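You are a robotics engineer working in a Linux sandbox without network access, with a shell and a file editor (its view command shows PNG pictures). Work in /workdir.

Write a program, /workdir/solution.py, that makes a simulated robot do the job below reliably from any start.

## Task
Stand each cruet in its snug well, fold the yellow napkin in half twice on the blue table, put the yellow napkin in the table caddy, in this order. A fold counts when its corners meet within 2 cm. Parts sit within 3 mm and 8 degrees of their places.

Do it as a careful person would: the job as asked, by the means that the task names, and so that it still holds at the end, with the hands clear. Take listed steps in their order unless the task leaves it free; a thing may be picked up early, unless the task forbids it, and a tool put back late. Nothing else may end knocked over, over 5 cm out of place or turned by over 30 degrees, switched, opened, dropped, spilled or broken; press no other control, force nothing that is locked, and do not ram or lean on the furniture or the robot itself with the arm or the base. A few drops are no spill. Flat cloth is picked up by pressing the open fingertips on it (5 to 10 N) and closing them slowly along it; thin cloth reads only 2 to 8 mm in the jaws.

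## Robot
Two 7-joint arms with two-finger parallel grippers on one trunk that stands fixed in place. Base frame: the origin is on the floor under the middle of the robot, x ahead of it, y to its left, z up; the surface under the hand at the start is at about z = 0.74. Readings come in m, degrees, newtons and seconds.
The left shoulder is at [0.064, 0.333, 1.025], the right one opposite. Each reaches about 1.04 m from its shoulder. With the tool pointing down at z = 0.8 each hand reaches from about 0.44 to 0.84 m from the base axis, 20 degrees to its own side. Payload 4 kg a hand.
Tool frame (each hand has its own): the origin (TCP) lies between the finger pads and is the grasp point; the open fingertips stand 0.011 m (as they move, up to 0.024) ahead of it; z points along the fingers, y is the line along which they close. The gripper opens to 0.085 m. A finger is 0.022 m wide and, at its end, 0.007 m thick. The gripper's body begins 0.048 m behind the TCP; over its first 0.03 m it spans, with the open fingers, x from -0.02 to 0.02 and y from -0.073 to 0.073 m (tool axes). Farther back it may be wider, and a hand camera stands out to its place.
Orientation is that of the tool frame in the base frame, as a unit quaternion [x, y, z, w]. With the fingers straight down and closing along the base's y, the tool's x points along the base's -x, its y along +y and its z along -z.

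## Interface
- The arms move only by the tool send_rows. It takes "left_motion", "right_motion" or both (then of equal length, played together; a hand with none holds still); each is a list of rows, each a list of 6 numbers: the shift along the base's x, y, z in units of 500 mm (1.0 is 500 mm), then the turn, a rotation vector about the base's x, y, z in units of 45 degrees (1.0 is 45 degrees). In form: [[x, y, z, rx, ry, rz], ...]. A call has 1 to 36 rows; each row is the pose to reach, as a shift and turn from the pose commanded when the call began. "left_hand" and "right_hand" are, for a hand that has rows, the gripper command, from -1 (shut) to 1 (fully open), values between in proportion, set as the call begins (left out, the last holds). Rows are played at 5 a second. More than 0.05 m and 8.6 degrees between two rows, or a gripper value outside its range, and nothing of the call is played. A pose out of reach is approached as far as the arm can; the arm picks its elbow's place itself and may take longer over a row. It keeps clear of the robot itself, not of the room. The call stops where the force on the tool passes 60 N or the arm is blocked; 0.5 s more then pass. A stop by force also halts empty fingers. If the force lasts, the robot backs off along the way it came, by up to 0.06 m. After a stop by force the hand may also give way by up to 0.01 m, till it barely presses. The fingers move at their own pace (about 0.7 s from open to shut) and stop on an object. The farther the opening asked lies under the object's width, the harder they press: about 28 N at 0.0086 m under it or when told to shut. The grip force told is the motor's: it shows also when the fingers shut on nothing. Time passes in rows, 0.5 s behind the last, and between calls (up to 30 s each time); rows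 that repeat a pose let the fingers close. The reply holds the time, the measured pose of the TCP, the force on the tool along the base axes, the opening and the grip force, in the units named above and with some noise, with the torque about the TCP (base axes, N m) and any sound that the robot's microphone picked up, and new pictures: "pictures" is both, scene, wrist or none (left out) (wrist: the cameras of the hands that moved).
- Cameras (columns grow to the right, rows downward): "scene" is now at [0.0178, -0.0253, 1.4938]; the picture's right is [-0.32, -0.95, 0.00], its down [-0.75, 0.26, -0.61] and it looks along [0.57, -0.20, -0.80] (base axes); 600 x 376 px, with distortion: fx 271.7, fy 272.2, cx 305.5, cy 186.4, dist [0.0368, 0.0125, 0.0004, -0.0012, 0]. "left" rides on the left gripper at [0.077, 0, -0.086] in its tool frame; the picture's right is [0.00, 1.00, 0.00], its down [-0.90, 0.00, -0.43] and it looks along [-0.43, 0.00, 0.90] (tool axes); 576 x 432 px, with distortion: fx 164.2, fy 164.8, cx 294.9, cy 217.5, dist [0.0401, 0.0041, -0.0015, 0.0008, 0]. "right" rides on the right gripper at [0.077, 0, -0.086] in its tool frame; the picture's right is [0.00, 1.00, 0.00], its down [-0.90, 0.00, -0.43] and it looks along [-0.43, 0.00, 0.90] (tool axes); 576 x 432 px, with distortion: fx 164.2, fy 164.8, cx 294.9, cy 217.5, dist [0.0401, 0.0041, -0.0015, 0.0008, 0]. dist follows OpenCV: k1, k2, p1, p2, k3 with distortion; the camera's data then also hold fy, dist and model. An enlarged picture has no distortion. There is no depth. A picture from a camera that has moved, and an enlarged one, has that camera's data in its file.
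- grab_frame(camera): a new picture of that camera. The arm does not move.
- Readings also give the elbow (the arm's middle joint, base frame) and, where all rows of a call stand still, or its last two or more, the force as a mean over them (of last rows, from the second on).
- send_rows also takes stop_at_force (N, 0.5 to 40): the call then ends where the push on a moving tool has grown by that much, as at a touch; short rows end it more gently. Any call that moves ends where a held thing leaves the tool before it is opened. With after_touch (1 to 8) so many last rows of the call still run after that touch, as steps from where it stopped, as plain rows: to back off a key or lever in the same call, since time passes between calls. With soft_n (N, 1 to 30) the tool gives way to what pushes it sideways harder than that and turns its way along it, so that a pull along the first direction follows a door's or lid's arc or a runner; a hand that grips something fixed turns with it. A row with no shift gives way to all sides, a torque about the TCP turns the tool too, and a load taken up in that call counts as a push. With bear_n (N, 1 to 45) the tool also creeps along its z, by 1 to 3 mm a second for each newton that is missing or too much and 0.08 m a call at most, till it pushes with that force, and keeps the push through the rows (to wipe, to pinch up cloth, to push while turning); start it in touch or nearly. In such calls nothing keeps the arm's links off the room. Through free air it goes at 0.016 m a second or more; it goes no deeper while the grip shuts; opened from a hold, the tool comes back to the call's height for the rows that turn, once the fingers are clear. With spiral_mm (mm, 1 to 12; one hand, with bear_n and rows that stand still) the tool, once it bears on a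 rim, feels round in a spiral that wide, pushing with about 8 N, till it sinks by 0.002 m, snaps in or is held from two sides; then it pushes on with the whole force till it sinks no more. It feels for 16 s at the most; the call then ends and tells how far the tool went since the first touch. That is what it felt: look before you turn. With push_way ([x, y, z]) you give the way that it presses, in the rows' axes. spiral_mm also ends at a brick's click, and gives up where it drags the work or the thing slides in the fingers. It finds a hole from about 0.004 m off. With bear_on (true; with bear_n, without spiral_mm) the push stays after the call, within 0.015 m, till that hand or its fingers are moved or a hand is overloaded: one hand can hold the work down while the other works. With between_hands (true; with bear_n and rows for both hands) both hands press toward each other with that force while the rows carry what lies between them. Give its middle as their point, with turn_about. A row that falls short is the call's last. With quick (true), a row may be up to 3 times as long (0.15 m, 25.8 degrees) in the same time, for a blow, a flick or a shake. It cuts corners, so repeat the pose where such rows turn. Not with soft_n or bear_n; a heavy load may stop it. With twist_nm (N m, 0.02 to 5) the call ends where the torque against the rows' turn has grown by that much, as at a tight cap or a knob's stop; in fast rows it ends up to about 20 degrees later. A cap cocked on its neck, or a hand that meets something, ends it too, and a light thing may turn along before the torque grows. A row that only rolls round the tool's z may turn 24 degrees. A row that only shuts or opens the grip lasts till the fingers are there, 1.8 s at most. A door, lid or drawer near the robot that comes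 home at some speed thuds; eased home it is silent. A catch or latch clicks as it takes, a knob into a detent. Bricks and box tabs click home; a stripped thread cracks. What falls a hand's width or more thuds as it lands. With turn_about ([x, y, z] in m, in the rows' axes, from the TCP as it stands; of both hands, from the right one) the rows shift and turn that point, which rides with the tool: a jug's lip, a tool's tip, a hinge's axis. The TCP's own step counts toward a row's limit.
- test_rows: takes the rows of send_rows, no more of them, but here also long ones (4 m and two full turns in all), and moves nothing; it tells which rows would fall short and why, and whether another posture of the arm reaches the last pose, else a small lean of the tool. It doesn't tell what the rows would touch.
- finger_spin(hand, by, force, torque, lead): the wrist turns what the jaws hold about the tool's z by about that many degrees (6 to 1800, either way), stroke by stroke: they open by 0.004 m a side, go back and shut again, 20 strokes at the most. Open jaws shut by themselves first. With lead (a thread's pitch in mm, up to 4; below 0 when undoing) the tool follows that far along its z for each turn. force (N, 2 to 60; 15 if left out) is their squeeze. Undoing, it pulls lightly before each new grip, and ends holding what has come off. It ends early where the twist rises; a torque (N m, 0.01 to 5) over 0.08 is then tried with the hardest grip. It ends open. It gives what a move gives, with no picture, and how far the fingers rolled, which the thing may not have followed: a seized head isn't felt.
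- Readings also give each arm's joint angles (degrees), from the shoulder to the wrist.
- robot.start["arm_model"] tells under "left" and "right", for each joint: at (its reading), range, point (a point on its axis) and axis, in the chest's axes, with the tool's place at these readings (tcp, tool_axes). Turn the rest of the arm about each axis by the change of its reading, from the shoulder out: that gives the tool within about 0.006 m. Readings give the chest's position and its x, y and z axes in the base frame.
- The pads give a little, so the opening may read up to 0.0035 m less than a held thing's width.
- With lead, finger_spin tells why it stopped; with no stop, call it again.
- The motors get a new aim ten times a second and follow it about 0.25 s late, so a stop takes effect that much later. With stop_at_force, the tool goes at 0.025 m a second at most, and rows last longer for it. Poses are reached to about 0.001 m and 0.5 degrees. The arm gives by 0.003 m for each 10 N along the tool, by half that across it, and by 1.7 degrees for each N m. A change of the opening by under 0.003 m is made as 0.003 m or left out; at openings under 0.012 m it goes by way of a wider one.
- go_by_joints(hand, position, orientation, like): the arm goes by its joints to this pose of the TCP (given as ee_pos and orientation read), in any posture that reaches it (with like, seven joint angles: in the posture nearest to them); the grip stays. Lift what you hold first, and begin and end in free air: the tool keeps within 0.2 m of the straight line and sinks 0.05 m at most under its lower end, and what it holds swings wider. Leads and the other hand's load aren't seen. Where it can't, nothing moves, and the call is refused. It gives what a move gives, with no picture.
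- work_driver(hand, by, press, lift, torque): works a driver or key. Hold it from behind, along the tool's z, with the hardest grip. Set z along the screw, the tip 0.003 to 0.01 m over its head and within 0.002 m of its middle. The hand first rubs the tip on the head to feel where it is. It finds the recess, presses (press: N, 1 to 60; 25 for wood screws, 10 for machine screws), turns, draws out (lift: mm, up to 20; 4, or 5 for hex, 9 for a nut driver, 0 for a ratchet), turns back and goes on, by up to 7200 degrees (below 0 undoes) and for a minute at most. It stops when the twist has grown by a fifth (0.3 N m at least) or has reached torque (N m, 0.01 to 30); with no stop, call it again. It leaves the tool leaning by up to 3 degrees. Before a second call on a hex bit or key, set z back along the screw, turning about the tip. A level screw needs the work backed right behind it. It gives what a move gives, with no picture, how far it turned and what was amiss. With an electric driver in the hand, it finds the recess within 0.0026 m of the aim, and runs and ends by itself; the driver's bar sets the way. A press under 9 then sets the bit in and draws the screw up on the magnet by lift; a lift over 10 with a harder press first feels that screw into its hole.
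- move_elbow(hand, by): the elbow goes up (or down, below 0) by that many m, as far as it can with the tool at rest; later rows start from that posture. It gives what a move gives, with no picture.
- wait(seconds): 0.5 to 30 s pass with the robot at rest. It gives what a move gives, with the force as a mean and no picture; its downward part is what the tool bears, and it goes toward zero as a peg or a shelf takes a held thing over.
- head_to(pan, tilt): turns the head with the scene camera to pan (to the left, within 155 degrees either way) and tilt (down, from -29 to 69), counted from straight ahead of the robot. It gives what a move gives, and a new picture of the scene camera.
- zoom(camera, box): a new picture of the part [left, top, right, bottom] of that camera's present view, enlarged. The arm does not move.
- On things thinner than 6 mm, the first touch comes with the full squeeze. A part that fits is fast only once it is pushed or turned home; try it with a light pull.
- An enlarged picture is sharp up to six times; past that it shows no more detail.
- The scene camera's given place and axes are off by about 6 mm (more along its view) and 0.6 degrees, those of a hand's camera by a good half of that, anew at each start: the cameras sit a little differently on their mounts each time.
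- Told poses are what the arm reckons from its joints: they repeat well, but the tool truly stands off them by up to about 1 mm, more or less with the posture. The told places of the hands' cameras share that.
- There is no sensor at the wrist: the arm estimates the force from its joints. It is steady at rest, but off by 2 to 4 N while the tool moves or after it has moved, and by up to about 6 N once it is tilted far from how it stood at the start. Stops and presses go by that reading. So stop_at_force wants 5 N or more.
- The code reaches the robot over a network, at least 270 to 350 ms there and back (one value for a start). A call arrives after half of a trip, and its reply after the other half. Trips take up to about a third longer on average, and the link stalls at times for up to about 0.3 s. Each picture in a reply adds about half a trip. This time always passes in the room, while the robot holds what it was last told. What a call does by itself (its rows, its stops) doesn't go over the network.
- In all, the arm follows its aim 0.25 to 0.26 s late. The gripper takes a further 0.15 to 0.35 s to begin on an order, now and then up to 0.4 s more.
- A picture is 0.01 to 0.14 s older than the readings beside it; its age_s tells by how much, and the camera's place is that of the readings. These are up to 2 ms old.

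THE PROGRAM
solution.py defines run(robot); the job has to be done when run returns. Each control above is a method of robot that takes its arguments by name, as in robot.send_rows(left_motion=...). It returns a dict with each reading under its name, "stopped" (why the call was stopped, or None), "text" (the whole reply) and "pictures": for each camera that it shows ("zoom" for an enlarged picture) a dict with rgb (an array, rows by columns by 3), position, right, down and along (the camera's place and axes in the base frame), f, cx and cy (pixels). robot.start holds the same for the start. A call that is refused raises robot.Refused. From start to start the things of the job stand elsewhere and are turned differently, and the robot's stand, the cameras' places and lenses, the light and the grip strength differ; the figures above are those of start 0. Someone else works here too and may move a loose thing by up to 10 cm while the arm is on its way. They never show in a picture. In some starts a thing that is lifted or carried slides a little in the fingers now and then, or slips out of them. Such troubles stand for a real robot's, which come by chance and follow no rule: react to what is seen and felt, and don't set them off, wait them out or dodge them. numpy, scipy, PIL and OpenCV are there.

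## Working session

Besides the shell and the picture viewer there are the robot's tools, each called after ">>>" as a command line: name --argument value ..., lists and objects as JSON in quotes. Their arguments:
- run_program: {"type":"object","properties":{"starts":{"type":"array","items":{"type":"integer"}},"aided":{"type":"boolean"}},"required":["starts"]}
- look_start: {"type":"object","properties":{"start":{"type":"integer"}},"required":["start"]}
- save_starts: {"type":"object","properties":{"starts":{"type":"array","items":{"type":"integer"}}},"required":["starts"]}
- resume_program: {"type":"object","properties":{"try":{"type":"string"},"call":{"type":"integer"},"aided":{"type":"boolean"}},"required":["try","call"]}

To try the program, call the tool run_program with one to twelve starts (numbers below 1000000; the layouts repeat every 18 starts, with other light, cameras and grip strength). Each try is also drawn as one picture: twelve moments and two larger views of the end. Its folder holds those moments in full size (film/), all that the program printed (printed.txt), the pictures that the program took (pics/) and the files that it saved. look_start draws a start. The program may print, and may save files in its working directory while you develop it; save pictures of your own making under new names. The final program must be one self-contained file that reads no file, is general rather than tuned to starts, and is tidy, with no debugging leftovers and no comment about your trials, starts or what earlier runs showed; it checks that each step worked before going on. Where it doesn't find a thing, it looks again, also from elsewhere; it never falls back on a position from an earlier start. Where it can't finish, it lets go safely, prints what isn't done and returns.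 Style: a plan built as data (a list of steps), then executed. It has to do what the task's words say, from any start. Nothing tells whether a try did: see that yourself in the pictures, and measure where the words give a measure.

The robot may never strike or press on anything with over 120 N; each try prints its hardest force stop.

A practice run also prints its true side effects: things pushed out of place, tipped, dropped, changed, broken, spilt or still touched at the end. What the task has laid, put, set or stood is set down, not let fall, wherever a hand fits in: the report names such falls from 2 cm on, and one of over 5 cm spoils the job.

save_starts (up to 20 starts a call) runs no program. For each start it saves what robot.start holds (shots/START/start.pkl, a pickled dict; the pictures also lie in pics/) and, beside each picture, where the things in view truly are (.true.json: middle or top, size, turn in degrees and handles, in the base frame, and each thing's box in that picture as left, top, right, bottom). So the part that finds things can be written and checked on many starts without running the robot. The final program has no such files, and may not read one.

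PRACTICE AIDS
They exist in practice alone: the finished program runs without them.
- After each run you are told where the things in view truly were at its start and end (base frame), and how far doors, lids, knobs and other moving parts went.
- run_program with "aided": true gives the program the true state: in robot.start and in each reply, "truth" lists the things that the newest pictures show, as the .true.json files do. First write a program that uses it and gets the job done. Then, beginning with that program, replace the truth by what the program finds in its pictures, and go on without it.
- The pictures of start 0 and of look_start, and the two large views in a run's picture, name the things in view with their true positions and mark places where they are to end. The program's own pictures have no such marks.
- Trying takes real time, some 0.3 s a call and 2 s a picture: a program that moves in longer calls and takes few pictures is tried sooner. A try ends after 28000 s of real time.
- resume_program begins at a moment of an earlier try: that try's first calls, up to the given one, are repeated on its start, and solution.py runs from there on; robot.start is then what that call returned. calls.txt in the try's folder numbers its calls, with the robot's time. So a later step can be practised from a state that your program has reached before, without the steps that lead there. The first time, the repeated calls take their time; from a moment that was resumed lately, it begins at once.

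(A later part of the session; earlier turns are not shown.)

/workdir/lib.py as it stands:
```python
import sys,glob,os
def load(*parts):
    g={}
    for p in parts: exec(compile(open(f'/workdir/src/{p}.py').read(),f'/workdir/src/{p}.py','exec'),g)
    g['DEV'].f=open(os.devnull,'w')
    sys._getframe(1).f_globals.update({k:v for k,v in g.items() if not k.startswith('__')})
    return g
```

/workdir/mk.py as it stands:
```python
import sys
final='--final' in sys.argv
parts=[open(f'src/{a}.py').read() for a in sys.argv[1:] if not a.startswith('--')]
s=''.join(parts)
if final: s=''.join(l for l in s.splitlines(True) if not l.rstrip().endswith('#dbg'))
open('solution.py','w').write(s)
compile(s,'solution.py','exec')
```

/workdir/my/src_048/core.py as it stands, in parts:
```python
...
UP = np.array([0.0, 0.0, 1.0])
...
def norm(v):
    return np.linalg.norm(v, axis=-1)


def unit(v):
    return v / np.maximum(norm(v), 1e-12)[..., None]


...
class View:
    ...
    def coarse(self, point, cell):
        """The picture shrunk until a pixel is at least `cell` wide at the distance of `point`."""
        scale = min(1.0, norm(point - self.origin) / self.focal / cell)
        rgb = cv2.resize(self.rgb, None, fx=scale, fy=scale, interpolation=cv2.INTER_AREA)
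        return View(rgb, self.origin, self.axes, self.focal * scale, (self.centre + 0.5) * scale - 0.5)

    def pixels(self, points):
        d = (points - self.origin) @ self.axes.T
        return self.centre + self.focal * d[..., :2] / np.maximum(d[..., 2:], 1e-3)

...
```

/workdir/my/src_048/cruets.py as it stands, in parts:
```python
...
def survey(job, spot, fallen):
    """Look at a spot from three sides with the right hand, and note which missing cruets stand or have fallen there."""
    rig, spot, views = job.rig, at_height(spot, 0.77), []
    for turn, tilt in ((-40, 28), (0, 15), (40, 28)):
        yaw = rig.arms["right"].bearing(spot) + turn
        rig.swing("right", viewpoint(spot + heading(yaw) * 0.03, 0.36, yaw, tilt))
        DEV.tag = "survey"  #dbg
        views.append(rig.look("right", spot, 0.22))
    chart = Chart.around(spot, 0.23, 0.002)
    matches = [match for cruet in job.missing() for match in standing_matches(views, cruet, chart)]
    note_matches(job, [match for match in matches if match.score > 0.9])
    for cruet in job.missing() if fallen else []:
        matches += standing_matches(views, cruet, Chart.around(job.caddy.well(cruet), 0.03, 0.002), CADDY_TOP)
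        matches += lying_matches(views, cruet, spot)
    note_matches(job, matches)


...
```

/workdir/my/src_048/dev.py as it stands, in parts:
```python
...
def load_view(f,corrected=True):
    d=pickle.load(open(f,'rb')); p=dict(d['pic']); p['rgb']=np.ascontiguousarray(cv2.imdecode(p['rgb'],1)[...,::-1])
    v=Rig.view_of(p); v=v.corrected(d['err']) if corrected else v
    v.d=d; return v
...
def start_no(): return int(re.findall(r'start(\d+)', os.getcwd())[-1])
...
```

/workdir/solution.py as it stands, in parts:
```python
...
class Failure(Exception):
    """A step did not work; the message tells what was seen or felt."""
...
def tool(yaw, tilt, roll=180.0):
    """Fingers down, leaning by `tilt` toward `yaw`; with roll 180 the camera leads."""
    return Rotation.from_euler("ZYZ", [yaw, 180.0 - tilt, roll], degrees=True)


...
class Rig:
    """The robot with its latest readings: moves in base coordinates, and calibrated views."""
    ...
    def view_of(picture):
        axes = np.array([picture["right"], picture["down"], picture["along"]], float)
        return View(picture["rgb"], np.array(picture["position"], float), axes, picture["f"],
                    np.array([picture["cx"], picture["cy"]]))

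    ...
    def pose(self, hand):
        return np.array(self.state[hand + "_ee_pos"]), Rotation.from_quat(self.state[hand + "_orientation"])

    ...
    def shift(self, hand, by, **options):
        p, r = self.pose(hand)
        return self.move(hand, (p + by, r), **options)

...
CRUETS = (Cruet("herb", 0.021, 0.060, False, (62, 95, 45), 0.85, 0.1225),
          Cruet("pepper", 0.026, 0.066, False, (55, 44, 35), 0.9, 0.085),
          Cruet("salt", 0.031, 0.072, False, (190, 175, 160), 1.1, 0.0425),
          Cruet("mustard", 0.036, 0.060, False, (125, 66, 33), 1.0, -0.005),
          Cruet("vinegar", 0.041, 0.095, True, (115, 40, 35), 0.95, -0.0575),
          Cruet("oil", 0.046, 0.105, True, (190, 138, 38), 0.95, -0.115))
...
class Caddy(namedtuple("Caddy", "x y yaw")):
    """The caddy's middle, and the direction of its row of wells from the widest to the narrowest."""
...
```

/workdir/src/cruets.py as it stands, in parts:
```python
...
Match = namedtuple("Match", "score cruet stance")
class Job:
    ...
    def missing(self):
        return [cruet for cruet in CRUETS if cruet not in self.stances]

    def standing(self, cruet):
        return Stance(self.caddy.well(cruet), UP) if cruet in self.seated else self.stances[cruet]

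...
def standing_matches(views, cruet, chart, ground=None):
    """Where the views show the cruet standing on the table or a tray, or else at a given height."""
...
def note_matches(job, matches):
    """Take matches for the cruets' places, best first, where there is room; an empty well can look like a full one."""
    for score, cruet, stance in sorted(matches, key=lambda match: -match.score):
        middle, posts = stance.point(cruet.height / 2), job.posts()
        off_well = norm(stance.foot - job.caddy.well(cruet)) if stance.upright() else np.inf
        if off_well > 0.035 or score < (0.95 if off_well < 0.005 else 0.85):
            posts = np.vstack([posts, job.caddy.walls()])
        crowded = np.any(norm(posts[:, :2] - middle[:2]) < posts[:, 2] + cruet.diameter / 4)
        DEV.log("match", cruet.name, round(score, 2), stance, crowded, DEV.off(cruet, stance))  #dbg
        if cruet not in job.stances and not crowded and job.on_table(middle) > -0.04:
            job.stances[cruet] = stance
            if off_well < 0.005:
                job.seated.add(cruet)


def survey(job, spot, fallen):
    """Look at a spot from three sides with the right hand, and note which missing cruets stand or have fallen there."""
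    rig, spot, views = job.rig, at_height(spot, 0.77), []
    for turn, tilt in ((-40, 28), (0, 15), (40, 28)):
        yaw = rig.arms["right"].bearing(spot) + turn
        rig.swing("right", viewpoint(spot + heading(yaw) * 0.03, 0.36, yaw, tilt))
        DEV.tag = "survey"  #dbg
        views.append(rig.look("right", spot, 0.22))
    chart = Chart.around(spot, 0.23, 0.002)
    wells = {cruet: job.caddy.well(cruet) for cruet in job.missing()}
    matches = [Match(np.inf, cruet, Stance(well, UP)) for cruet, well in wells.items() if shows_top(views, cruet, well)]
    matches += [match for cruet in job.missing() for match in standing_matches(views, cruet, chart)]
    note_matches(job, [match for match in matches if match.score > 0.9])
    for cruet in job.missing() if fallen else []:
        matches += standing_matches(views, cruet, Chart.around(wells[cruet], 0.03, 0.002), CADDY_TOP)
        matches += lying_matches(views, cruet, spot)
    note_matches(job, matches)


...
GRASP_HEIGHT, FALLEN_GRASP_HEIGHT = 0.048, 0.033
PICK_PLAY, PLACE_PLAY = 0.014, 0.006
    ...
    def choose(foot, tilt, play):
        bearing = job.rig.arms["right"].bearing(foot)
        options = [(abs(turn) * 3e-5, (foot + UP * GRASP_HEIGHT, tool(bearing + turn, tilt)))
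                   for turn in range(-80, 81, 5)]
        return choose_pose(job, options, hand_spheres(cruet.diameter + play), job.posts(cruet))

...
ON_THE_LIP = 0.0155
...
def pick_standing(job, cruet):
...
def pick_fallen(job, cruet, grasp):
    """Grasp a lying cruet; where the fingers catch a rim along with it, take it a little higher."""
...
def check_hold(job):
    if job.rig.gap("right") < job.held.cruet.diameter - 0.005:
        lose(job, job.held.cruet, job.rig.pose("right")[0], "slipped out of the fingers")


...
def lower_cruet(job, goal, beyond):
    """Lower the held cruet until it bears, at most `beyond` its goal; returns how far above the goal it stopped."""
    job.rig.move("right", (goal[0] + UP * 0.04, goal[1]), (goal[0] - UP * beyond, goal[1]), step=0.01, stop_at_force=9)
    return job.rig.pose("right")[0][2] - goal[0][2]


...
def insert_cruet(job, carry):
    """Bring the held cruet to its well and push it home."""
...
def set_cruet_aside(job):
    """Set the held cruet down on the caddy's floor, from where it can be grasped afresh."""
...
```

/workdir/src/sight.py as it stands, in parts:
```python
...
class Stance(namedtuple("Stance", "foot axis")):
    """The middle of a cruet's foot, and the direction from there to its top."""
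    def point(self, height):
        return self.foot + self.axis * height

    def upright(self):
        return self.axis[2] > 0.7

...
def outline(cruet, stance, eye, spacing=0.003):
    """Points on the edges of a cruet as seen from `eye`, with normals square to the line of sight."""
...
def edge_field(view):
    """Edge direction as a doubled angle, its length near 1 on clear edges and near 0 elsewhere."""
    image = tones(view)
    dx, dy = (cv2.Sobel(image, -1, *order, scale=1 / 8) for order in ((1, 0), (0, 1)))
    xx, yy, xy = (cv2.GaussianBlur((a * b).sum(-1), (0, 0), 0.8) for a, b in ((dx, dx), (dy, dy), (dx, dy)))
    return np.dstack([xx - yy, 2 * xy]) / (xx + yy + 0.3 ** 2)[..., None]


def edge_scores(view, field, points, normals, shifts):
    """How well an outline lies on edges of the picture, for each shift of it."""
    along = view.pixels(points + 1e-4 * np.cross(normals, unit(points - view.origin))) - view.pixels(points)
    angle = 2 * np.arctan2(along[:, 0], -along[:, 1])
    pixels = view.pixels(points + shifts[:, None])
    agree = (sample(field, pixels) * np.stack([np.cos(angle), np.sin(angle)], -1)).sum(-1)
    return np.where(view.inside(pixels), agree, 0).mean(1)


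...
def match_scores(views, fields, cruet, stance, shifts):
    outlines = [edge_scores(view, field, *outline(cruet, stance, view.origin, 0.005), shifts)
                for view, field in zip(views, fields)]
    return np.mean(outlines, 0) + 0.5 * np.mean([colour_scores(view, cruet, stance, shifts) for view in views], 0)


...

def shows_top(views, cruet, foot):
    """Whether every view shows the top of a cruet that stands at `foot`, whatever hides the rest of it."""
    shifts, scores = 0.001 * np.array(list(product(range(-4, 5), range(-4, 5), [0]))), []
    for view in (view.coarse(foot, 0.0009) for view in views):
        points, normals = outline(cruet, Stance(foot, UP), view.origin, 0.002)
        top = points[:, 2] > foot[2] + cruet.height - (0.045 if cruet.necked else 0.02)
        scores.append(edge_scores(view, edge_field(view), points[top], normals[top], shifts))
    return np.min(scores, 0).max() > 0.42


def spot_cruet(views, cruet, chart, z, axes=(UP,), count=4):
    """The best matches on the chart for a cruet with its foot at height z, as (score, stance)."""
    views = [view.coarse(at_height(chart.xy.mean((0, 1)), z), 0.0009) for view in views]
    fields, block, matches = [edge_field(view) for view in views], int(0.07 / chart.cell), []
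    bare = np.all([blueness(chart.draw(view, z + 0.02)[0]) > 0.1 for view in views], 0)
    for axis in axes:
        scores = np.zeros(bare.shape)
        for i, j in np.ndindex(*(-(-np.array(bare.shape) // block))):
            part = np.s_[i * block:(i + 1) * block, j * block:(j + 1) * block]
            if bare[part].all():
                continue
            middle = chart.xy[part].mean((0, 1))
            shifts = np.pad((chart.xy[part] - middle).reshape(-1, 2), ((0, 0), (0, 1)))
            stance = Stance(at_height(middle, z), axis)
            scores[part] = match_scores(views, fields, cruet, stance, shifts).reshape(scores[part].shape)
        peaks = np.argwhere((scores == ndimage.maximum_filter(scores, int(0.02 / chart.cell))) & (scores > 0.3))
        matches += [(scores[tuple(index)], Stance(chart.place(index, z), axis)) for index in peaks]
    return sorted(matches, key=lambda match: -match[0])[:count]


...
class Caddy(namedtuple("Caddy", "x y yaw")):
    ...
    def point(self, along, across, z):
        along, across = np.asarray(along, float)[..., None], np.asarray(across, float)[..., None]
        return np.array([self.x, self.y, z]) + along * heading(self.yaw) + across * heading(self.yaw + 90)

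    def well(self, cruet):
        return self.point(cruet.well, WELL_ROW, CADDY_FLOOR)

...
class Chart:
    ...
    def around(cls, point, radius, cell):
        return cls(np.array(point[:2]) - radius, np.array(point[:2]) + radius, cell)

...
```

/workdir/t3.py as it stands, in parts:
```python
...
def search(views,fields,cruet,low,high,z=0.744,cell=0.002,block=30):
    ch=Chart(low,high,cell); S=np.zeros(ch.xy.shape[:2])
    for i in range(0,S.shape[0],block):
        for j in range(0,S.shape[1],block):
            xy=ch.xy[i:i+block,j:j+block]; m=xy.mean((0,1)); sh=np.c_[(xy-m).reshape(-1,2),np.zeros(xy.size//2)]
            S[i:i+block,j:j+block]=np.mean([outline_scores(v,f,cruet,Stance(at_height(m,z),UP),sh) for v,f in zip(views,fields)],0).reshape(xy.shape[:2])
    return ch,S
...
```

```bash
cd /workdir; for d in 029_start13 038_start378 038_start384; do echo == $d; cat runs/$d/printed.txt | cut -c1-150 | head -8; done; python - <<'E'
import glob,re
for f in sorted(glob.glob('/workdir/runs/03[5-9]*/log.txt')+glob.glob('/workdir/runs/04*/log.txt')):
    L=open(f).read().split('\n')
    for i,l in enumerate(L):
        if 'spiral_mm' in l:
            prev=[x for x in L[max(0,i-6):i] if 'send_rows' in x][-2:]
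            z=lambda x: re.search(r'right \[([^\]]*)\]',x).group(1).split(',')[2]
            print(f[14:27],l.split()[0],'z',*[z(x) for x in prev],'->',z(l),'gap',re.search(r'gap (\S+)',l).group(1),'sank' if 'sank' in l else 'TIMEOUT' if 'STOP' not in l else l.split('STOP')[1][:60],L[i+1].split(':')[-1])
E
```

```text
== 029_start13
stand cruet 6 of 6 in its well: the oil cruet is not seen in its well
stand cruet 6 of 6 in its well: the oil cruet is not seen in its well
fold [350, 170] c1-c0 [5, -4, 1] c2-c3 [-3, -7, 2]
fold [178, 175] c1-c0 [13, 0, 0] c2-c3 [-5, 2, 3] c3-c0 [18, 1, 1] spread 18
fold [188, 159] c1-c0 [37, -56, -1] c2-c3 [-1, 4, 0] c3-c0 [27, 29, 0] spread 90
Done: the cruets stand in their wells and the folded napkin lies in the caddy.
== 038_start378
stand cruet 3 of 6 in its well: the salt cruet has shifted in the fingers
stand cruet 5 of 6 in its well: the vinegar cruet is not seen in its well
fold [353, 171] c1-c0 [5, -5, 1] c2-c3 [-1, -6, 4]
fold [184, 179] c1-c0 [5, -9, -1] c2-c3 [-3, 2, 3] c3-c0 [-1, -5, 0] spread 12
fold [175, 175] c1-c0 [4, -6, -1] c2-c3 [2, 0, 3] c3-c0 [2, -2, 1] spread 7
Done: the cruets stand in their wells and the folded napkin lies in the caddy.
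== 038_start384
stand cruet 5 of 6 in its well: the vinegar cruet is not seen in its well
stand cruet 5 of 6 in its well: not found: vinegar
stand cruet 5 of 6 in its well: not found: vinegar
stand cruet 5 of 6 in its well: not found: vinegar
stand cruet 5 of 6 in its well: not found: vinegar
stand cruet 5 of 6 in its well: not found: vinegar
stand cruet 5 of 6 in its well: not found: vinegar
stand cruet 5 of 6 in its well: not found: vinegar
035_start13/l 139 z  0.8447  0.8144 ->  0.7958 gap 0.0456 sank  [0.0045, 0.0018, -0.0188]
035_start15/l 63 z  0.8454  0.8134 ->  0.7961 gap 0.0255 sank  [-0.0001, 0.0001, -0.0172]
035_start15/l 83 z  0.8456  0.8133 ->  0.7962 gap 0.0304 sank  [-0.0011, -0.0005, -0.0173]
035_start15/l 103 z  0.844  0.8125 ->  0.7947 gap 0.0357 sank  [-0.0022, -0.0011, -0.0178]
035_start219/ 44 z  0.8456  0.813 ->  0.7956 gap 0.0208 sank  [-0.0003, -0.0007, -0.0177]
035_start219/ 64 z  0.845  0.8118 ->  0.7958 gap 0.0256 sank  [-0.0021, -0.005, 0.0003]
035_start219/ 84 z  0.845  0.8136 ->  0.7956 gap 0.0304 sank  [-0.0007, -0.0012, -0.0179]
035_start219/ 104 z  0.8456  0.8139 ->  0.7962 gap 0.0356 sank  [-0.0005, -0.0015, -0.0175]
035_start219/ 124 z  0.8457  0.8117 ->  0.7953 gap 0.0404 TIMEOUT  [-0.0079, -0.0079, 0.0]
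035_start219/ 146 z  0.8457  0.8112 ->  0.795 gap 0.0452 sank  [-0.0015, -0.0024, 0.0001]
035_start224/ 46 z  0.8451  0.8115 ->  0.7952 gap 0.0203 TIMEOUT  [-0.0059, 0.0016, 0.0]
035_start224/ 66 z  0.8453  0.8122 ->  0.7962 gap 0.0307 sank  [-0.003, -0.0026, 0.0003]
035_start224/ 86 z  0.8465  0.8128 ->  0.7961 gap 0.0256 sank  [-0.002, -0.0027, 0.0002]
035_start224/ 146 z  0.8455  0.8129 ->  0.7954 gap 0.0456 sank  [-0.001, -0.0017, -0.0176]
035_start29/l 119 z  0.846  0.8148 ->  0.7983 gap 0.0404 TIMEOUT  [-0.0007, -0.0025, -0.0006]
035_start3/lo 82 z  0.8453  0.8131 ->  0.796 gap 0.0304 sank  [-0.0005, -0.0002, -0.0174]
035_start3/lo 102 z  0.8451  0.8122 ->  0.796 gap 0.0356 sank  [-0.0031, -0.0035, 0.0002]
035_start31/l 82 z  0.8454  0.8131 ->  0.7955 gap 0.0256 sank  [-0.0004, 0.0005, -0.0174]
035_start31/l 102 z  0.8454  0.8128 ->  0.7967 gap 0.0307 sank  [-0.0032, -0.0023, 0.0004]
035_start31/l 141 z  0.8452  0.8151 ->  0.7987 gap 0.0404 sank  [-0.0007, -0.0006, -0.0165]
035_start31/l 161 z  0.8451  0.8111 ->  0.7959 gap 0.0456 sank  [-0.0045, -0.004, 0.0002]
035_start4/lo 133 z  0.8439  0.8122 ->  0.7947 gap 0.0403 sank  [0.0003, 0.0009, -0.0026]
035_start4/lo 153 z  0.8457  0.8125 ->  0.7954 gap 0.0455 sank  [-0.0004, -0.0009, -0.0175]
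035_start7/lo 46 z  0.8448  0.8155 ->  0.7992 gap 0.0205 sank  [-0.0004, -0.001, -0.0175]
035_start7/lo 66 z  0.8449  0.8249 ->  0.8086 gap 0.0304 sank  [-0.0034, -0.0037, 0.0004]
035_start7/lo 86 z  0.8457  0.8158 ->  0.7984 gap 0.0352 sank  [-0.0004, -0.0012, -0.0174]
038_start380/ 44 z  0.8454  0.8145 ->  0.7968 gap 0.0204 sank  [-0.0015, -0.001, -0.0176]
038_start380/ 83 z  0.8442  0.8129 ->  0.7954 gap 0.0308 sank  [-0.0003, -0.0007, -0.0176]
038_start380/ 103 z  0.8457  0.8115 ->  0.7953 gap 0.0356 TIMEOUT  [-0.0052, -0.0072, 0.0001]
038_start380/ 123 z  0.8451  0.8139 ->  0.7981 gap 0.0404 TIMEOUT  [-0.0063, 0.0027, -0.0005]
038_start383/ 101 z  0.8452  0.8128 ->  0.7955 gap 0.0304 sank  [-0.0007, 0.0001, -0.0174]
038_start383/ 159 z  0.8449  0.8134 ->  0.7961 gap 0.0452 sank  [0.0014, 0.0038, -0.0172]
038_start384/ 120 z  0.8455  0.8115 ->  0.7953 gap 0.0405 TIMEOUT  [-0.0066, -0.0013, 0.0001]
038_start386/ 104 z  0.845  0.8112 ->  0.7948 gap 0.0409 TIMEOUT  [-0.0069, -0.0072, -0.0003]
038_start387/ 46 z  0.8449  0.8124 ->  0.796 gap 0.0208 TIMEOUT  [-0.0059, -0.008, 0.0]
038_start387/ 176 z  0.8453  0.8114 ->  0.7958 gap 0.0453 TIMEOUT  [-0.0078, -0.0005, 0.0002]
038_start389/ 99 z  0.8453  0.812 ->  0.7951 gap 0.0256 TIMEOUT  [-0.0105, -0.0013, 0.0001]
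038_start389/ 119 z  0.8451  0.8127 ->  0.7953 gap 0.0304 sank  [-0.0008, -0.0004, -0.0175]
038_start395/ 82 z  0.8458  0.8135 ->  0.7955 gap 0.0255 sank  [-0.0016, -0.0005, -0.018]
038_start395/ 102 z  0.8457  0.8144 ->  0.796 gap 0.0308 sank  [-0.0018, -0.0003, -0.0183]
038_start395/ 122 z  0.8458  0.8132 ->  0.7957 gap 0.0356 sank  [-0.0011, -0.0003, -0.0175]
038_start395/ 142 z  0.8454  0.8149 ->  0.7974 gap 0.0405 sank  [-0.0012, -0.0005, -0.0175]
038_start395/ 162 z  0.8454  0.8124 ->  0.7947 gap 0.0455 sank  [-0.0007, -0.0005, -0.0175]
042_start414/ 139 z  0.845  0.8116 ->  0.7945 gap 0.0456 sank  [-0.0009, -0.0008, -0.0178]
043_start418/ 66 z  0.8127  0.812 ->  0.7953 gap 0.0256 sank  [-0.0001, -0.0002, -0.0149]
043_start420/ 141 z  0.811  0.8108 ->  0.7945 gap 0.0257 sank  [-0.0029, -0.0015, -0.0161]
043_start421/ 47 z  0.8152  0.8152 ->  0.7959 gap 0.0199 sank  [0.0013, 0.0016, -0.0191]
043_start424/ 64 z  0.8127  0.8124 ->  0.7952 gap 0.0256 TIMEOUT  [-0.0058, -0.0098, 0.0001]
043_start424/ 105 z  0.8132  0.8131 ->  0.7952 gap 0.0304 sank  [-0.0011, -0.001, -0.0174]
043_start424/ 146 z  0.8147  0.8147 ->  0.7975 gap 0.0404 sank  [-0.0015, -0.0011, -0.0172]
043_start426/ 104 z  0.8144  0.8144 ->  0.7957 gap 0.0356 sank  [-0.0023, -0.0016, -0.0188]
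044_start433/ 47 z  0.8135  0.812 ->  0.7956 gap 0.0204 sank  [-0.0011, -0.0014, -0.0162]
044_start434/ 199 z  0.8144  0.814 ->  0.7971 gap 0.0356 sank  [-0.0001, -0.0006, -0.017]
```

```bash
cd /workdir; for x in "038_start384 120" "043_start424 64" "038_start389 99" "038_start387 46" "035_start219 124"; do set -- $x; echo == $x; grep -B3 -A8 "^$2 send_rows" runs/$1/log.txt | grep -v "^match" | sed 's/q \[.*\] //' | cut -c1-210; done
```

```text
== 038_start384 120
R slide vinegar [1.4 0.7 0.2] -1.0 0.9 0.88 true [1.  0.8 0.9] tilt 0
119 send_rows t 283.2 {'stop_at_force': 9} right [0.7218, -0.0724, 0.8115] F [-3.1, -0.3, -0.1] gap 0.0405 STOP stopped in row 6 (right hand): the force on the tool changed by as much as was asked; the commande
LOWERED vinegar 0.0156
120 send_rows t 301.6 {'spiral_mm': 5, 'bear_n': 10, 'push_way': [0, 0, -1]} right [0.7154, -0.0737, 0.7953] F [-2.3, -4.2, 7.4] gap 0.0405 
      the right tool went since the first touch: [-0.0066, -0.0013, 0.0001]
SEAT vinegar [-6.1872 -1.4282 -0.5627]
121 send_rows t 303.5 {'right_hand': 0.10588235294117632} right [0.7154, -0.0738, 0.7953] F [-2.9, -1.2, 0.3] gap 0.0469 
122 send_rows t 305.1 {} right [0.7117, -0.0716, 0.8855] F [-2.8, -1.1, 0.2] gap 0.0469 
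123 send_rows t 306.9 {'right_hand': 1.0} right [0.5838, -0.1021, 0.8995] F [-2.9, -0.5, 1.6] gap 0.0853 
124 zoom right vinegar_stood
sight vinegar 0.78 0.52 [2.4494 0.4059 0.0287] err [2.7 0.5 0.5]
R FAIL stand cruet 5 of 6 in its well the vinegar cruet is not seen in its well
== 043_start424 64
62 send_rows t 174.7 {'stop_at_force': 9} right [0.7311, -0.0973, 0.8127] F [-2.2, -0.2, 2.2] gap 0.0256 STOP stopped in row 6 (right hand): the force on the tool changed by as much as was asked; the commanded 
LOWERED pepper 0.0177
63 send_rows t 178.3 {'bear_n': 10, 'push_way': [0, 0, -1], 'soft_n': 4} right [0.7307, -0.0975, 0.8124] F [-2.7, -1.4, 8.6] gap 0.0256 
64 send_rows t 194.6 {'bear_n': 10, 'push_way': [0, 0, -1], 'spiral_mm': 5} right [0.725, -0.1074, 0.7952] F [8.1, 2.9, 6.3] gap 0.0256 
      the right tool went since the first touch: [-0.0058, -0.0098, 0.0001]
SEAT pepper [ -5.837  -10.7342   0.1759]
65 send_rows t 196.9 {'right_hand': -0.24705882352941178} right [0.725, -0.107, 0.7952] F [1.1, 0.1, 0.4] gap 0.0324 
66 send_rows t 198.4 {} right [0.7192, -0.1097, 0.8557] F [0.7, 0.9, -1.4] gap 0.0324 
67 send_rows t 200.5 {'right_hand': 1.0} right [0.6895, -0.2385, 0.9001] F [0.1, 1.5, 0.3] gap 0.0852 
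68 zoom right pepper_stood
sight pepper 1.02 0.83 [2.5856 2.1362 0.047 ] err [-0.2  1.1  0. ]
PLAN salt 0.0119 14
== 038_start389 99
R slide pepper [ 1.6 -0.3  4.6] 2.4 0.83 0.66 true [ 1.7 -1.3 -0.4] tilt 0
98 send_rows t 222.2 {'stop_at_force': 9} right [0.5412, -0.1608, 0.812] F [0.1, 0.6, -0.3] gap 0.0256 STOP stopped in row 6 (right hand): the force on the tool changed by as much as was asked; the commanded po
LOWERED pepper 0.0171
99 send_rows t 239.4 {'spiral_mm': 5, 'bear_n': 10, 'push_way': [0, 0, -1]} right [0.5309, -0.1627, 0.7951] F [3.8, -7.0, 10.7] gap 0.0256 
      the right tool went since the first touch: [-0.0105, -0.0013, 0.0001]
SEAT pepper [-10.7441  -1.0999   0.1922]
100 send_rows t 241.2 {'right_hand': -0.24705882352941178} right [0.5314, -0.1629, 0.7952] F [2.2, -0.4, 0.8] gap 0.0324 
101 send_rows t 242.6 {} right [0.5263, -0.1586, 0.8572] F [1.6, -0.3, 0.6] gap 0.0324 
102 send_rows t 246.1 {'right_hand': 1.0} right [0.3988, -0.1959, 0.8995] F [1.3, 1.3, 0.3] gap 0.0848 
103 zoom right pepper_stood
sight pepper 0.93 0.82 [ 2.3451 -1.794   0.031 ] err [0.1 0.4 0. ]
PLAN salt 0.0127 14
== 038_start387 46
R slide herb [2.3 1.2 6.3] 0.9 0.83 0.6 true [-1.5  1.3 -0.4] tilt 0
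45 send_rows t 141.6 {'stop_at_force': 9} right [0.7798, -0.0385, 0.8124] F [0.0, -1.8, 0.2] gap 0.0208 STOP stopped in row 6 (right hand): the force on the tool changed by as much as was asked; the commanded p
LOWERED herb 0.0169
46 send_rows t 158.1 {'spiral_mm': 5, 'bear_n': 10, 'push_way': [0, 0, -1]} right [0.774, -0.0467, 0.796] F [0.1, 1.2, 9.7] gap 0.0208 
      the right tool went since the first touch: [-0.0059, -0.008, 0.0]
SEAT herb [-4.9685 -8.8694  0.4974]
47 send_rows t 160.0 {'right_hand': -0.3647058823529411} right [0.7741, -0.0467, 0.7961] F [-1.1, -0.5, 0.8] gap 0.0273 
48 send_rows t 161.5 {} right [0.7718, -0.0512, 0.8461] F [-1.0, -0.3, -1.2] gap 0.0273 
49 send_rows t 163.4 {'right_hand': 1.0} right [0.6488, -0.0985, 0.9011] F [0.7, -0.5, 0.3] gap 0.0853 
50 zoom right herb_stood
sight herb 0.96 0.72 [0.6133 3.0121 0.0004] err [2.5 1.  0. ]
PLAN pepper 0.0063 30
== 035_start219 124
R slide vinegar [0.5 0.8 0.1] -0.0 0.93 0.88 true [ 1.  -0.1  0.7] tilt 0
123 send_rows t 306.1 {'stop_at_force': 9} right [0.574, 0.0615, 0.8117] F [0.3, -1.9, -2.8] gap 0.0404 STOP stopped in row 5 (right hand): the force on the tool changed by as much as was asked; the commanded p
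LOWERED vinegar 0.0158
124 send_rows t 322.3 {'spiral_mm': 5, 'bear_n': 10, 'push_way': [0, 0, -1]} right [0.5664, 0.0533, 0.7953] F [10.2, 0.5, 4.0] gap 0.0404 
      the right tool went since the first touch: [-0.0079, -0.0079, 0.0]
SEAT vinegar [-7.8229 -8.2577 -0.6447]
125 send_rows t 324.2 {'right_hand': 0.10588235294117632} right [0.5664, 0.0534, 0.7956] F [2.2, -1.0, -2.3] gap 0.0468 
126 send_rows t 325.8 {} right [0.5581, 0.0503, 0.8828] F [0.6, -2.0, -1.5] gap 0.0468 
127 send_rows t 327.9 {'right_hand': 1.0} right [0.453, -0.0193, 0.8996] F [1.8, -1.7, -0.2] gap 0.0852 
128 zoom right vinegar_stood
sight vinegar 0.87 0.61 [2.7071 1.8573 0.012 ] err [1.8 1.5 0.5]
PLAN oil 0.0122 54
```

```bash
cd /workdir; python - <<'E'
import glob,re,numpy as np
res={}
for f in sorted(glob.glob('/workdir/runs/03[5-9]*/log.txt')+glob.glob('/workdir/runs/04*/log.txt')):
    L=open(f).read().split('\n')
    P=lambda x: np.array(eval(re.search(r'right (\[[^\]]*\])',x).group(1)))
    for i,l in enumerate(L):
        if l.startswith('SEAT'):
            prev=[x for x in L[max(0,i-4):i] if 'send_rows' in x][-1]
            nxt=[x for x in L[i:i+5] if 'send_rows' in x][:2]
            if len(nxt)<2 or 'right_hand' not in nxt[0]: continue
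            kind=('spiral' if 'spiral' in prev else 'soft' if 'soft_n' in prev else 'plain')+(' stop' if 'STOP' in prev else ' end')
            res.setdefault(kind,[]).append((np.linalg.norm((P(nxt[0])-P(prev))[:2]),np.linalg.norm((P(nxt[1])-P(nxt[0]))[:2]),np.linalg.norm(np.array(re.findall(r'-?\d+\.\d*',l.split('[')[1])[:2],float))/1000))
for k,v in res.items(): print(k,len(v),'release',np.percentile(np.array(v)[:,0]*1000,(50,90,100)).round(1),'lift',np.percentile(np.array(v)[:,1]*1000,(50,90,100)).round(1),'off goal',np.percentile(np.array(v)[:,2]*1000,(50,90,100)).round(1))
E
grep -B3 -A6 "^44 send_rows" runs/038_start380/log.txt | sed 's/q \[.*\] //' | cut -c1-200;  grep -B3 -A6 "^105 send_rows" runs/043_start424/log.txt | sed 's/q \[.*\] //' | cut -c1-200
```

```text
plain end 108 release [0.1 0.2 1.8] lift [0.8 1.6 4.5] off goal [0.6 1.2 2.4]
spiral stop 42 release [0.1 0.2 1. ] lift [0.4 0.9 1.6] off goal [2.1 5.  6.2]
plain stop 21 release [0.1 0.1 0.1] lift [0.5 0.9 1.1] off goal [0.7 0.9 1.7]
soft end 59 release [0.2 0.3 0.5] lift [0.9 1.9 2.2] off goal [1.1 2.1 2.8]
spiral end 11 release [0.3 0.7 0.8] lift [6.  8.8 8.9] off goal [ 9.6 11.4 12.2]
R slide herb [ 0.7  0.5 -1.5] -0.1 0.8 0.83 true [ 1.6 -0.4 -1.2] tilt 0
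43 send_rows t 141.8 {'stop_at_force': 9} right [0.731, -0.1618, 0.8145] F [-1.1, -1.3, -0.8] gap 0.0204 STOP stopped in row 6 (right hand): the force on the tool changed by as much as was asked; the 
LOWERED herb 0.0193
44 send_rows t 146.4 {'spiral_mm': 5, 'bear_n': 10, 'push_way': [0, 0, -1]} right [0.7295, -0.1628, 0.7968] F [-1.0, -2.7, 0.1] gap 0.0204 STOP stopped in row 3 (right hand): it sank and bears again, 
      the right tool went since the first touch: [-0.0015, -0.001, -0.0176]
SEAT herb [-1.0657 -1.3287  1.6182]
45 send_rows t 147.9 {'right_hand': -0.3647058823529411} right [0.7295, -0.1628, 0.7968] F [-0.9, -2.7, -0.3] gap 0.0268 
46 send_rows t 149.3 {} right [0.7293, -0.163, 0.8563] F [-0.9, -0.4, -1.2] gap 0.0268 
47 send_rows t 151.2 {'right_hand': 1.0} right [0.5975, -0.1963, 0.9005] F [-1.2, -1.1, -0.7] gap 0.0853 
48 zoom right herb_stood
103 send_rows t 270.0 {'stop_at_force': 9} right [0.7327, -0.0619, 0.8132] F [-1.1, -0.6, 1.8] gap 0.0304 STOP stopped in row 6 (right hand): the force on the tool changed by as much as was asked; the
LOWERED salt 0.0178
104 send_rows t 273.6 {'bear_n': 10, 'push_way': [0, 0, -1], 'soft_n': 4} right [0.7326, -0.062, 0.8131] F [-3.5, -2.1, 8.8] gap 0.0304 
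105 send_rows t 276.7 {'bear_n': 10, 'push_way': [0, 0, -1], 'spiral_mm': 5} right [0.7313, -0.063, 0.7952] F [-1.2, -0.4, 1.6] gap 0.0304 STOP stopped in row 3 (right hand): it sank and bears again, 
      the right tool went since the first touch: [-0.0011, -0.001, -0.0174]
SEAT salt [-1.7724 -1.2951 -0.1595]
106 send_rows t 278.2 {'right_hand': -0.12941176470588245} right [0.7313, -0.063, 0.7952] F [-1.0, -0.4, 1.0] gap 0.0372 
107 send_rows t 279.7 {} right [0.7319, -0.0625, 0.8692] F [-0.5, -0.2, -0.2] gap 0.0372 
108 send_rows t 281.6 {'right_hand': 1.0} right [0.6984, -0.1966, 0.9] F [-0.6, 1.0, 1.2] gap 0.0852 
109 zoom right salt_stood
```

```bash
cd /workdir; python - <<'E'
s=open('src/sight.py').read()
s=s.replace('''    """How well an outline lies on edges of the picture, for each shift of it."""''','''    """How well an outline lies on edges of the picture, for each row of shifts of its points."""''')
s=s.replace('''    pixels = view.pixels(points + shifts[:, None])
    agree =''','''    pixels = view.pixels(points + shifts)
    agree =''')
s=s.replace("*outline(cruet, stance, view.origin, 0.005), shifts)","*outline(cruet, stance, view.origin, 0.005), shifts[:, None])")
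a,b=s.index('def shows_top('),s.index('def spot_cruet(')
s=s[:a]+'''def stance_in_well(views, cruet, well):
    """How a cruet stands or leans in its well, judged by its top alone; None unless every view shows that top."""
    leans, scores = 0.01 * np.array(list(product(range(-18, 19), range(-18, 19), [0]))), []
    for view in (view.coarse(well, 0.0009) for view in views):
        points, normals = outline(cruet, Stance(well, UP), view.origin, 0.002)
        heights = points[:, 2:] - well[2]
        top = heights[:, 0] > cruet.height - (0.045 if cruet.necked else 0.02)
        scores.append(edge_scores(view, edge_field(view), points[top], normals[top], leans[:, None] * heights[top]))
    scores = np.min(scores, 0)
    return Stance(well, unit(UP + leans[scores.argmax()])) if scores.max() > 0.42 else None


'''+s[b:]
open('src/sight.py','w').write(s)
s=open('src/cruets.py').read()
s=s.replace('''        off_well = norm(stance.foot - job.caddy.well(cruet)) if stance.upright() else np.inf
''','''        top = job.caddy.well(cruet) + UP * cruet.height
        off_well = norm(stance.point(cruet.height) - top) if stance.upright() else np.inf
''')
s=s.replace('''    wells = {cruet: job.caddy.well(cruet) for cruet in job.missing()}
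    matches = [Match(np.inf, cruet, Stance(well, UP)) for cruet, well in wells.items() if shows_top(views, cruet, well)]
    matches += [match for cruet in job.missing() for match in standing_matches(views, cruet, chart)]
    note_matches(job, [match for match in matches if match.score > 0.9])
''','''    in_wells = [Match(1.0, cruet, stance_in_well(views, cruet, job.caddy.well(cruet))) for cruet in job.missing()]
    note_matches(job, [match for match in in_wells if match.stance is not None])
    matches = [match for cruet in job.missing() for match in standing_matches(views, cruet, chart)]
    note_matches(job, [match for match in matches if match.score > 0.9])
''')
s=s.replace("Chart.around(wells[cruet], 0.03, 0.002)","Chart.around(job.caddy.well(cruet), 0.03, 0.002)")
open('src/cruets.py','w').write(s)
E
grep -n "def plan_carry" -A 18 src/cruets.py; grep -n "def push_home" -A 22 src/cruets.py; grep -n "def stand_up_fallen" -A 34 src/cruets.py; cat src/x13.py
```

```text
299:def plan_carry(job, cruet):
300-    """The tilt and the two headings that leave the hand most room at the standing cruet and at its well."""
301-    def choose(foot, tilt, play):
302-        bearing = job.rig.arms["right"].bearing(foot)
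303-        options = [(abs(turn) * 3e-5, (foot + UP * GRASP_HEIGHT, tool(bearing + turn, tilt)))
304-                   for turn in range(-80, 81, 5)]
305-        return choose_pose(job, options, hand_spheres(cruet.diameter + play), job.posts(cruet))
306-
307-    carries = []
308-    for tilt in range(30 if cruet.necked else 14, 56, 8):
309-        pick, place = choose(job.stances[cruet].foot, tilt, PICK_PLAY), choose(job.caddy.well(cruet), tilt, PLACE_PLAY)
310-        merit = min(pick.merit, place.merit) + 0.3 * max(pick.merit, place.merit) - tilt * 2e-5
311-        carries.append(Carry(merit, min(pick.room, place.room), tilt, pick.pose, place.pose))
312-    return max(carries, key=lambda carry: carry.merit)
313-
314-
315-def next_cruet(job):
316-    """Narrow ones first, so that no tall one stands beside the next well, unless one is hemmed in."""
317-    rooms = {}
538:def push_home(job, goal):
539-    """Lower the held cruet into its well: if it catches, let the lip guide it, and only then feel round for the way."""
540-    rig, cruet = job.rig, job.held.cruet
541-    touched = lower_cruet(job, goal, 0.004)
542-    DEV.log("LOWERED", cruet.name, round(touched, 4))  #dbg
543-    if touched > ON_THE_LIP + 0.015:
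544-        raise Failure(f"the {cruet.name} cruet meets something above its well")
545-    inside = max(ON_THE_LIP, touched - 0.012)
546-    for above, feel in ((0.002, dict(soft_n=4, hold=12)), (inside, dict(spiral_mm=5, hold=2))):
547-        if rig.pose("right")[0][2] - goal[0][2] > above:
548-            rig.shift("right", np.zeros(3), bear_n=10, push_way=[0, 0, -1], **feel)
549-    DEV.log("SEAT", cruet.name, (rig.pose("right")[0] - goal[0]) * 1000)  #dbg
550-    check_hold(job)
551-    if rig.pose("right")[0][2] - goal[0][2] > inside:
552-        raise Failure(f"the {cruet.name} cruet did not go into its well")
553-
554-
555-def insert_cruet(job, carry):
556-    """Bring the held cruet to its well and push it home."""
557-    rig, (cruet, stance, _), turn = job.rig, job.held, carry.place[1]
558-    for back in (0.07, 0.12, 0.04, 0.10):
559-        before = job.caddy.well(cruet)
560-        carry_cruet(job, (before - heading(yaw_of(turn)) * (back + 0.002 * max(0, 40 - carry.tilt)), turn))
596:def stand_up_fallen(job):
597-    """Stand up those fallen cruets at which there is room for the hand; it may take more than one grasp."""
598-    for cruet, _ in product(CRUETS, range(3)):
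599-        if not job.standing(cruet).upright():
600-            choice = plan_fallen_grasp(job, cruet)
601-            DEV.fallen(job, cruet, choice)  #dbg
602-            if choice.room > -0.002:
603-                pick_fallen(job, cruet, choice.pose)
604-                set_cruet_aside(job)
605-
606-
607-def stand_cruets(job, count):
608-    """Stand one more cruet in its well, so that `count` of them are in place."""
609-    find_cruets(job)
610-    stand_up_fallen(job)
611-    if len(job.seated) >= count:
612-        return
613-    cruet = next_cruet(job)
614-    carry = pick_standing(job, cruet)
615-    insert_cruet(job, carry)
616-    stance = release_cruet(job)
617-    job.rig.move("right", raised(viewpoint(stance.point(0.04), 0.22, yaw_of(carry.place[1]), 32), 0.90), grip=FULL_GAP)
618-    DEV.tag = cruet.name + "_stood"  #dbg
619-    if sight_cruet(job, cruet, stance, 0.005, 1.35) is None:
620-        lose(job, cruet, stance.foot, "is not seen in its well")
621-    job.seated.add(cruet)


def build_plan():
    return [Step("table", find_table, (), 2), Step("wells", measure_wells, (), 3), Step("find the cruets", find_cruets, (), 2),
        *(Step(f"stand cruet {number} of {len(CRUETS)} in its well", stand_cruets, (number,), 8) for number in range(1, len(CRUETS) + 1))]
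```

```bash
cd /workdir; python - <<'E'
s=open('src/cruets.py').read()
a,b=s.index('def push_home('),s.index('def insert_cruet(')
s=s[:a]+'''def push_home(job, goal):
    """Lower the held cruet into its well: if it catches, let the lip guide it, and only then feel round for the way.

    A search that runs to its end leaves the hand pushing sideways, so the hand then has to give way once more.
    """
    def press(**feel):
        return job.rig.shift("right", np.zeros(3), bear_n=10, push_way=[0, 0, -1], **feel)

    def above_goal():
        return job.rig.pose("right")[0][2] - goal[0][2]

    cruet, touched = job.held.cruet, lower_cruet(job, goal, 0.004)
    DEV.log("LOWERED", cruet.name, round(touched, 4))  #dbg
    if touched > ON_THE_LIP + 0.015:
        raise Failure(f"the {cruet.name} cruet meets something above its well")
    inside = max(ON_THE_LIP, touched - 0.012)
    if touched > 0.002:
        press(soft_n=4, hold=12)
    if above_goal() > inside and not press(spiral_mm=5, hold=2):
        press(soft_n=4, hold=12)
    DEV.log("SEAT", cruet.name, (job.rig.pose("right")[0] - goal[0]) * 1000)  #dbg
    check_hold(job)
    if above_goal() > inside:
        raise Failure(f"the {cruet.name} cruet did not go into its well")


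'''+s[b:]
s=s.replace('''    def choose(foot, tilt, play):
        bearing = job.rig.arms["right"].bearing(foot)
        options = [(abs(turn) * 3e-5, (foot + UP * GRASP_HEIGHT, tool(bearing + turn, tilt)))
                   for turn in range(-80, 81, 5)]
''','''    def choose(stance, tilt, play):
        bearing = job.rig.arms["right"].bearing(stance.foot)
        options = [(abs(turn) * 3e-5, (stance.point(GRASP_HEIGHT), tool(bearing + turn, tilt)))
                   for turn in range(-80, 81, 5)]
''')
s=s.replace('''    carries = []
    for tilt in range(30 if cruet.necked else 14, 56, 8):
        pick, place = choose(job.stances[cruet].foot, tilt, PICK_PLAY), choose(job.caddy.well(cruet), tilt, PLACE_PLAY)
''','''    carries, in_well = [], Stance(job.caddy.well(cruet), UP)
    for tilt in range(30 if cruet.necked else 14, 56, 8):
        pick, place = choose(job.stances[cruet], tilt, PICK_PLAY), choose(in_well, tilt, PLACE_PLAY)
''')
s=s.replace('''    """Stand up those fallen cruets at which there is room for the hand; it may take more than one grasp."""''','''    """Stand up the cruets that are wedged, or have fallen where the hand has room; it may take more than one grasp."""''')
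s=s.replace('''                pick_fallen(job, cruet, choice.pose)
                set_cruet_aside(job)
''','''                pick_fallen(job, cruet, choice.pose)
                set_cruet_aside(job)
        elif norm(job.standing(cruet).axis[:2]) > 0.045:
            pick_standing(job, cruet)
            set_cruet_aside(job)
''')
open('src/cruets.py','w').write(s)
open('src/x20.py','w').write('''

_push_home = push_home
_done = set()
def push_home(job, goal):
    _push_home(job, goal)
    c = job.held.cruet
    if c in _done: return
    _done.add(c)
    stop = job.rig.shift("right", np.zeros(3), bear_n=10, push_way=[0, 0, -1], spiral_mm=5, hold=2)
    if not stop and start_no() % 2:
        job.rig.shift("right", np.zeros(3), bear_n=10, push_way=[0, 0, -1], soft_n=4, hold=12)
    DEV.log("R forced", c.name, bool(stop), mm(job.rig.pose("right")[0] - goal[0]))
_release = release_cruet
def release_cruet(job):
    c, p = job.held.cruet, job.rig.pose("right")[0]
    s = _release(job)
    DEV.log("R lift drift", c.name, mm((job.rig.pose("right")[0] - p)[:2]))
    return s
''')
E
python mk.py core sight seen cruets cloth main --final; awk 'length>120' solution.py | head; python t_unused.py
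cat > t_top5.py <<'E'
from lib import *
g=load('core','dev','sight','seen','cruets')
import json,time
def V(run,n):
    d=json.load(open(f'runs/{run}/pics/{n:03d}_zoom.json')); d['rgb']=cv2.imread(f'runs/{run}/pics/{n:03d}_zoom.png')[...,::-1].copy()
    return Rig.view_of(d)
cad=Caddy(0.608,-0.022,-92.5)
for ns in ((115,117,119),(132,134,136),(177,179,181),(408,410,412),(44,46,49)):
    vs=[V('048_start444',n) for n in ns]; t=time.time()
    print(ns,[(c.name,mm(s.axis[:2]*c.height)) for c in CRUETS for s in [stance_in_well(vs,c,cad.well(c))] if s is not None],round(time.time()-t,1))
cnt={}
for d in sorted(glob.glob('runs/03[5-9]_*')+glob.glob('runs/04[0-6]_*')):
    fs=sorted(glob.glob(d+'/v*survey.pkl'))
    for k in range(0,min(len(fs)//3,7)):
        views=[load_view(f) for f in fs[3*k:3*k+3]]; T={}
        for v in views:
            for t in v.d['truth'] or []:
                if 'centre' in t: T[t['name']]=t
        if 'table caddy' not in T: continue
        c=T['table caddy']; cad=Caddy(*c['centre'][:2],c['yaw'])
        for cr in CRUETS:
            w=cad.well(cr); vis=all(v.inside(v.pixels(w+np.array([[0,0,0],[0,0,cr.height]])),30).all() for v in views)
            t=T.get(cr.name+' cruet'); dist=norm(np.array(t['centre'])-w-UP*cr.height/2) if t else 1
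            s=stance_in_well(views,cr,w)
            key=(bool(vis),bool(dist<0.008),s is not None); cnt[key]=cnt.get(key,0)+1
            if s is not None and (norm(s.axis[:2])*cr.height>0.003 or dist>0.008) or vis and dist<0.008 and s is None: print(d,k,cr.name,vis,mm([dist]),None if s is None else mm(s.axis[:2]*cr.height))
print(cnt)
E
time python t_top5.py | head -40
```

```text
unused ['__init__']
attrs []
(115, 117, 119) [('pepper', [0, 5]), ('salt', [-9, 6])] 0.7
(132, 134, 136) [('pepper', [1, 8]), ('salt', [-10, 6])] 0.8
(177, 179, 181) [('pepper', [0, 4]), ('salt', [-9, 6])] 0.8
(408, 410, 412) [('herb', [5, 2]), ('pepper', [0, 5]), ('salt', [-9, 6])] 0.8
(44, 46, 49) [] 0.8
runs/038_start378 1 mustard True [2] [4, -1]
runs/038_start378 1 vinegar True [2] [4, 0]
runs/038_start384 5 salt False [2] [-3, -5]
runs/038_start384 6 pepper False [1] [2, -3]
runs/038_start384 6 salt True [2] [4, -1]
runs/038_start384 6 mustard True [1] [4, 1]
runs/038_start387 2 herb False [1] [2, 4]
runs/038_start387 2 pepper False [1] [2, 3]
runs/038_start387 2 mustard True [2] [2, 4]
runs/038_start387 3 herb True [1] [2, 3]
runs/038_start387 3 pepper True [1] [2, 3]
runs/038_start387 3 mustard True [2] [3, 4]
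runs/043_start420 1 herb True [1] [1, -4]
runs/043_start420 4 herb True [3] [3, -3]
runs/043_start420 4 pepper True [5] [12, -1]
runs/044_start437 6 herb True [2] [4, 0]
{(False, False, False): 529, (False, True, False): 145, (True, True, True): 21, (True, False, False): 23, (False, True, True): 8}
real	1m36.239s
user	1m23.409s
sys	0m12.583s
```

```bash
cd /workdir; sed -i 's/off_well < 0.005/off_well < 0.006/g; s/axis\[:2\]) > 0.045/axis[:2]) > 0.05/' src/cruets.py; grep -n "off_well\|axis\[:2\])" src/cruets.py; python mk.py core dev sight seen cruets cloth main x13 x20; tail -30 solution.py | head -12
```

```text
181:        off_well = norm(stance.point(cruet.height) - top) if stance.upright() else np.inf
182:        if off_well > 0.035 or score < (0.95 if off_well < 0.006 else 0.85):
188:            if off_well < 0.006:
614:        elif norm(job.standing(cruet).axis[:2]) > 0.05:
    DEV.truth(robot.start)  #dbg
    for index, step in enumerate(plan):
        if not perform(job, step):
            print("Not done: " + "; ".join(left.goal for left in plan[index:]))
            return
    print("Done: the cruets stand in their wells and the folded napkin lies in the caddy.")


def build_plan():
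    return [Step("table", find_table, (), 2), Step("wells", measure_wells, (), 3), Step("find the cruets", find_cruets, (), 2),
        *(Step(f"stand cruet {number} of {len(CRUETS)} in its well", stand_cruets, (number,), 8) for number in range(1, len(CRUETS) + 1))]
```

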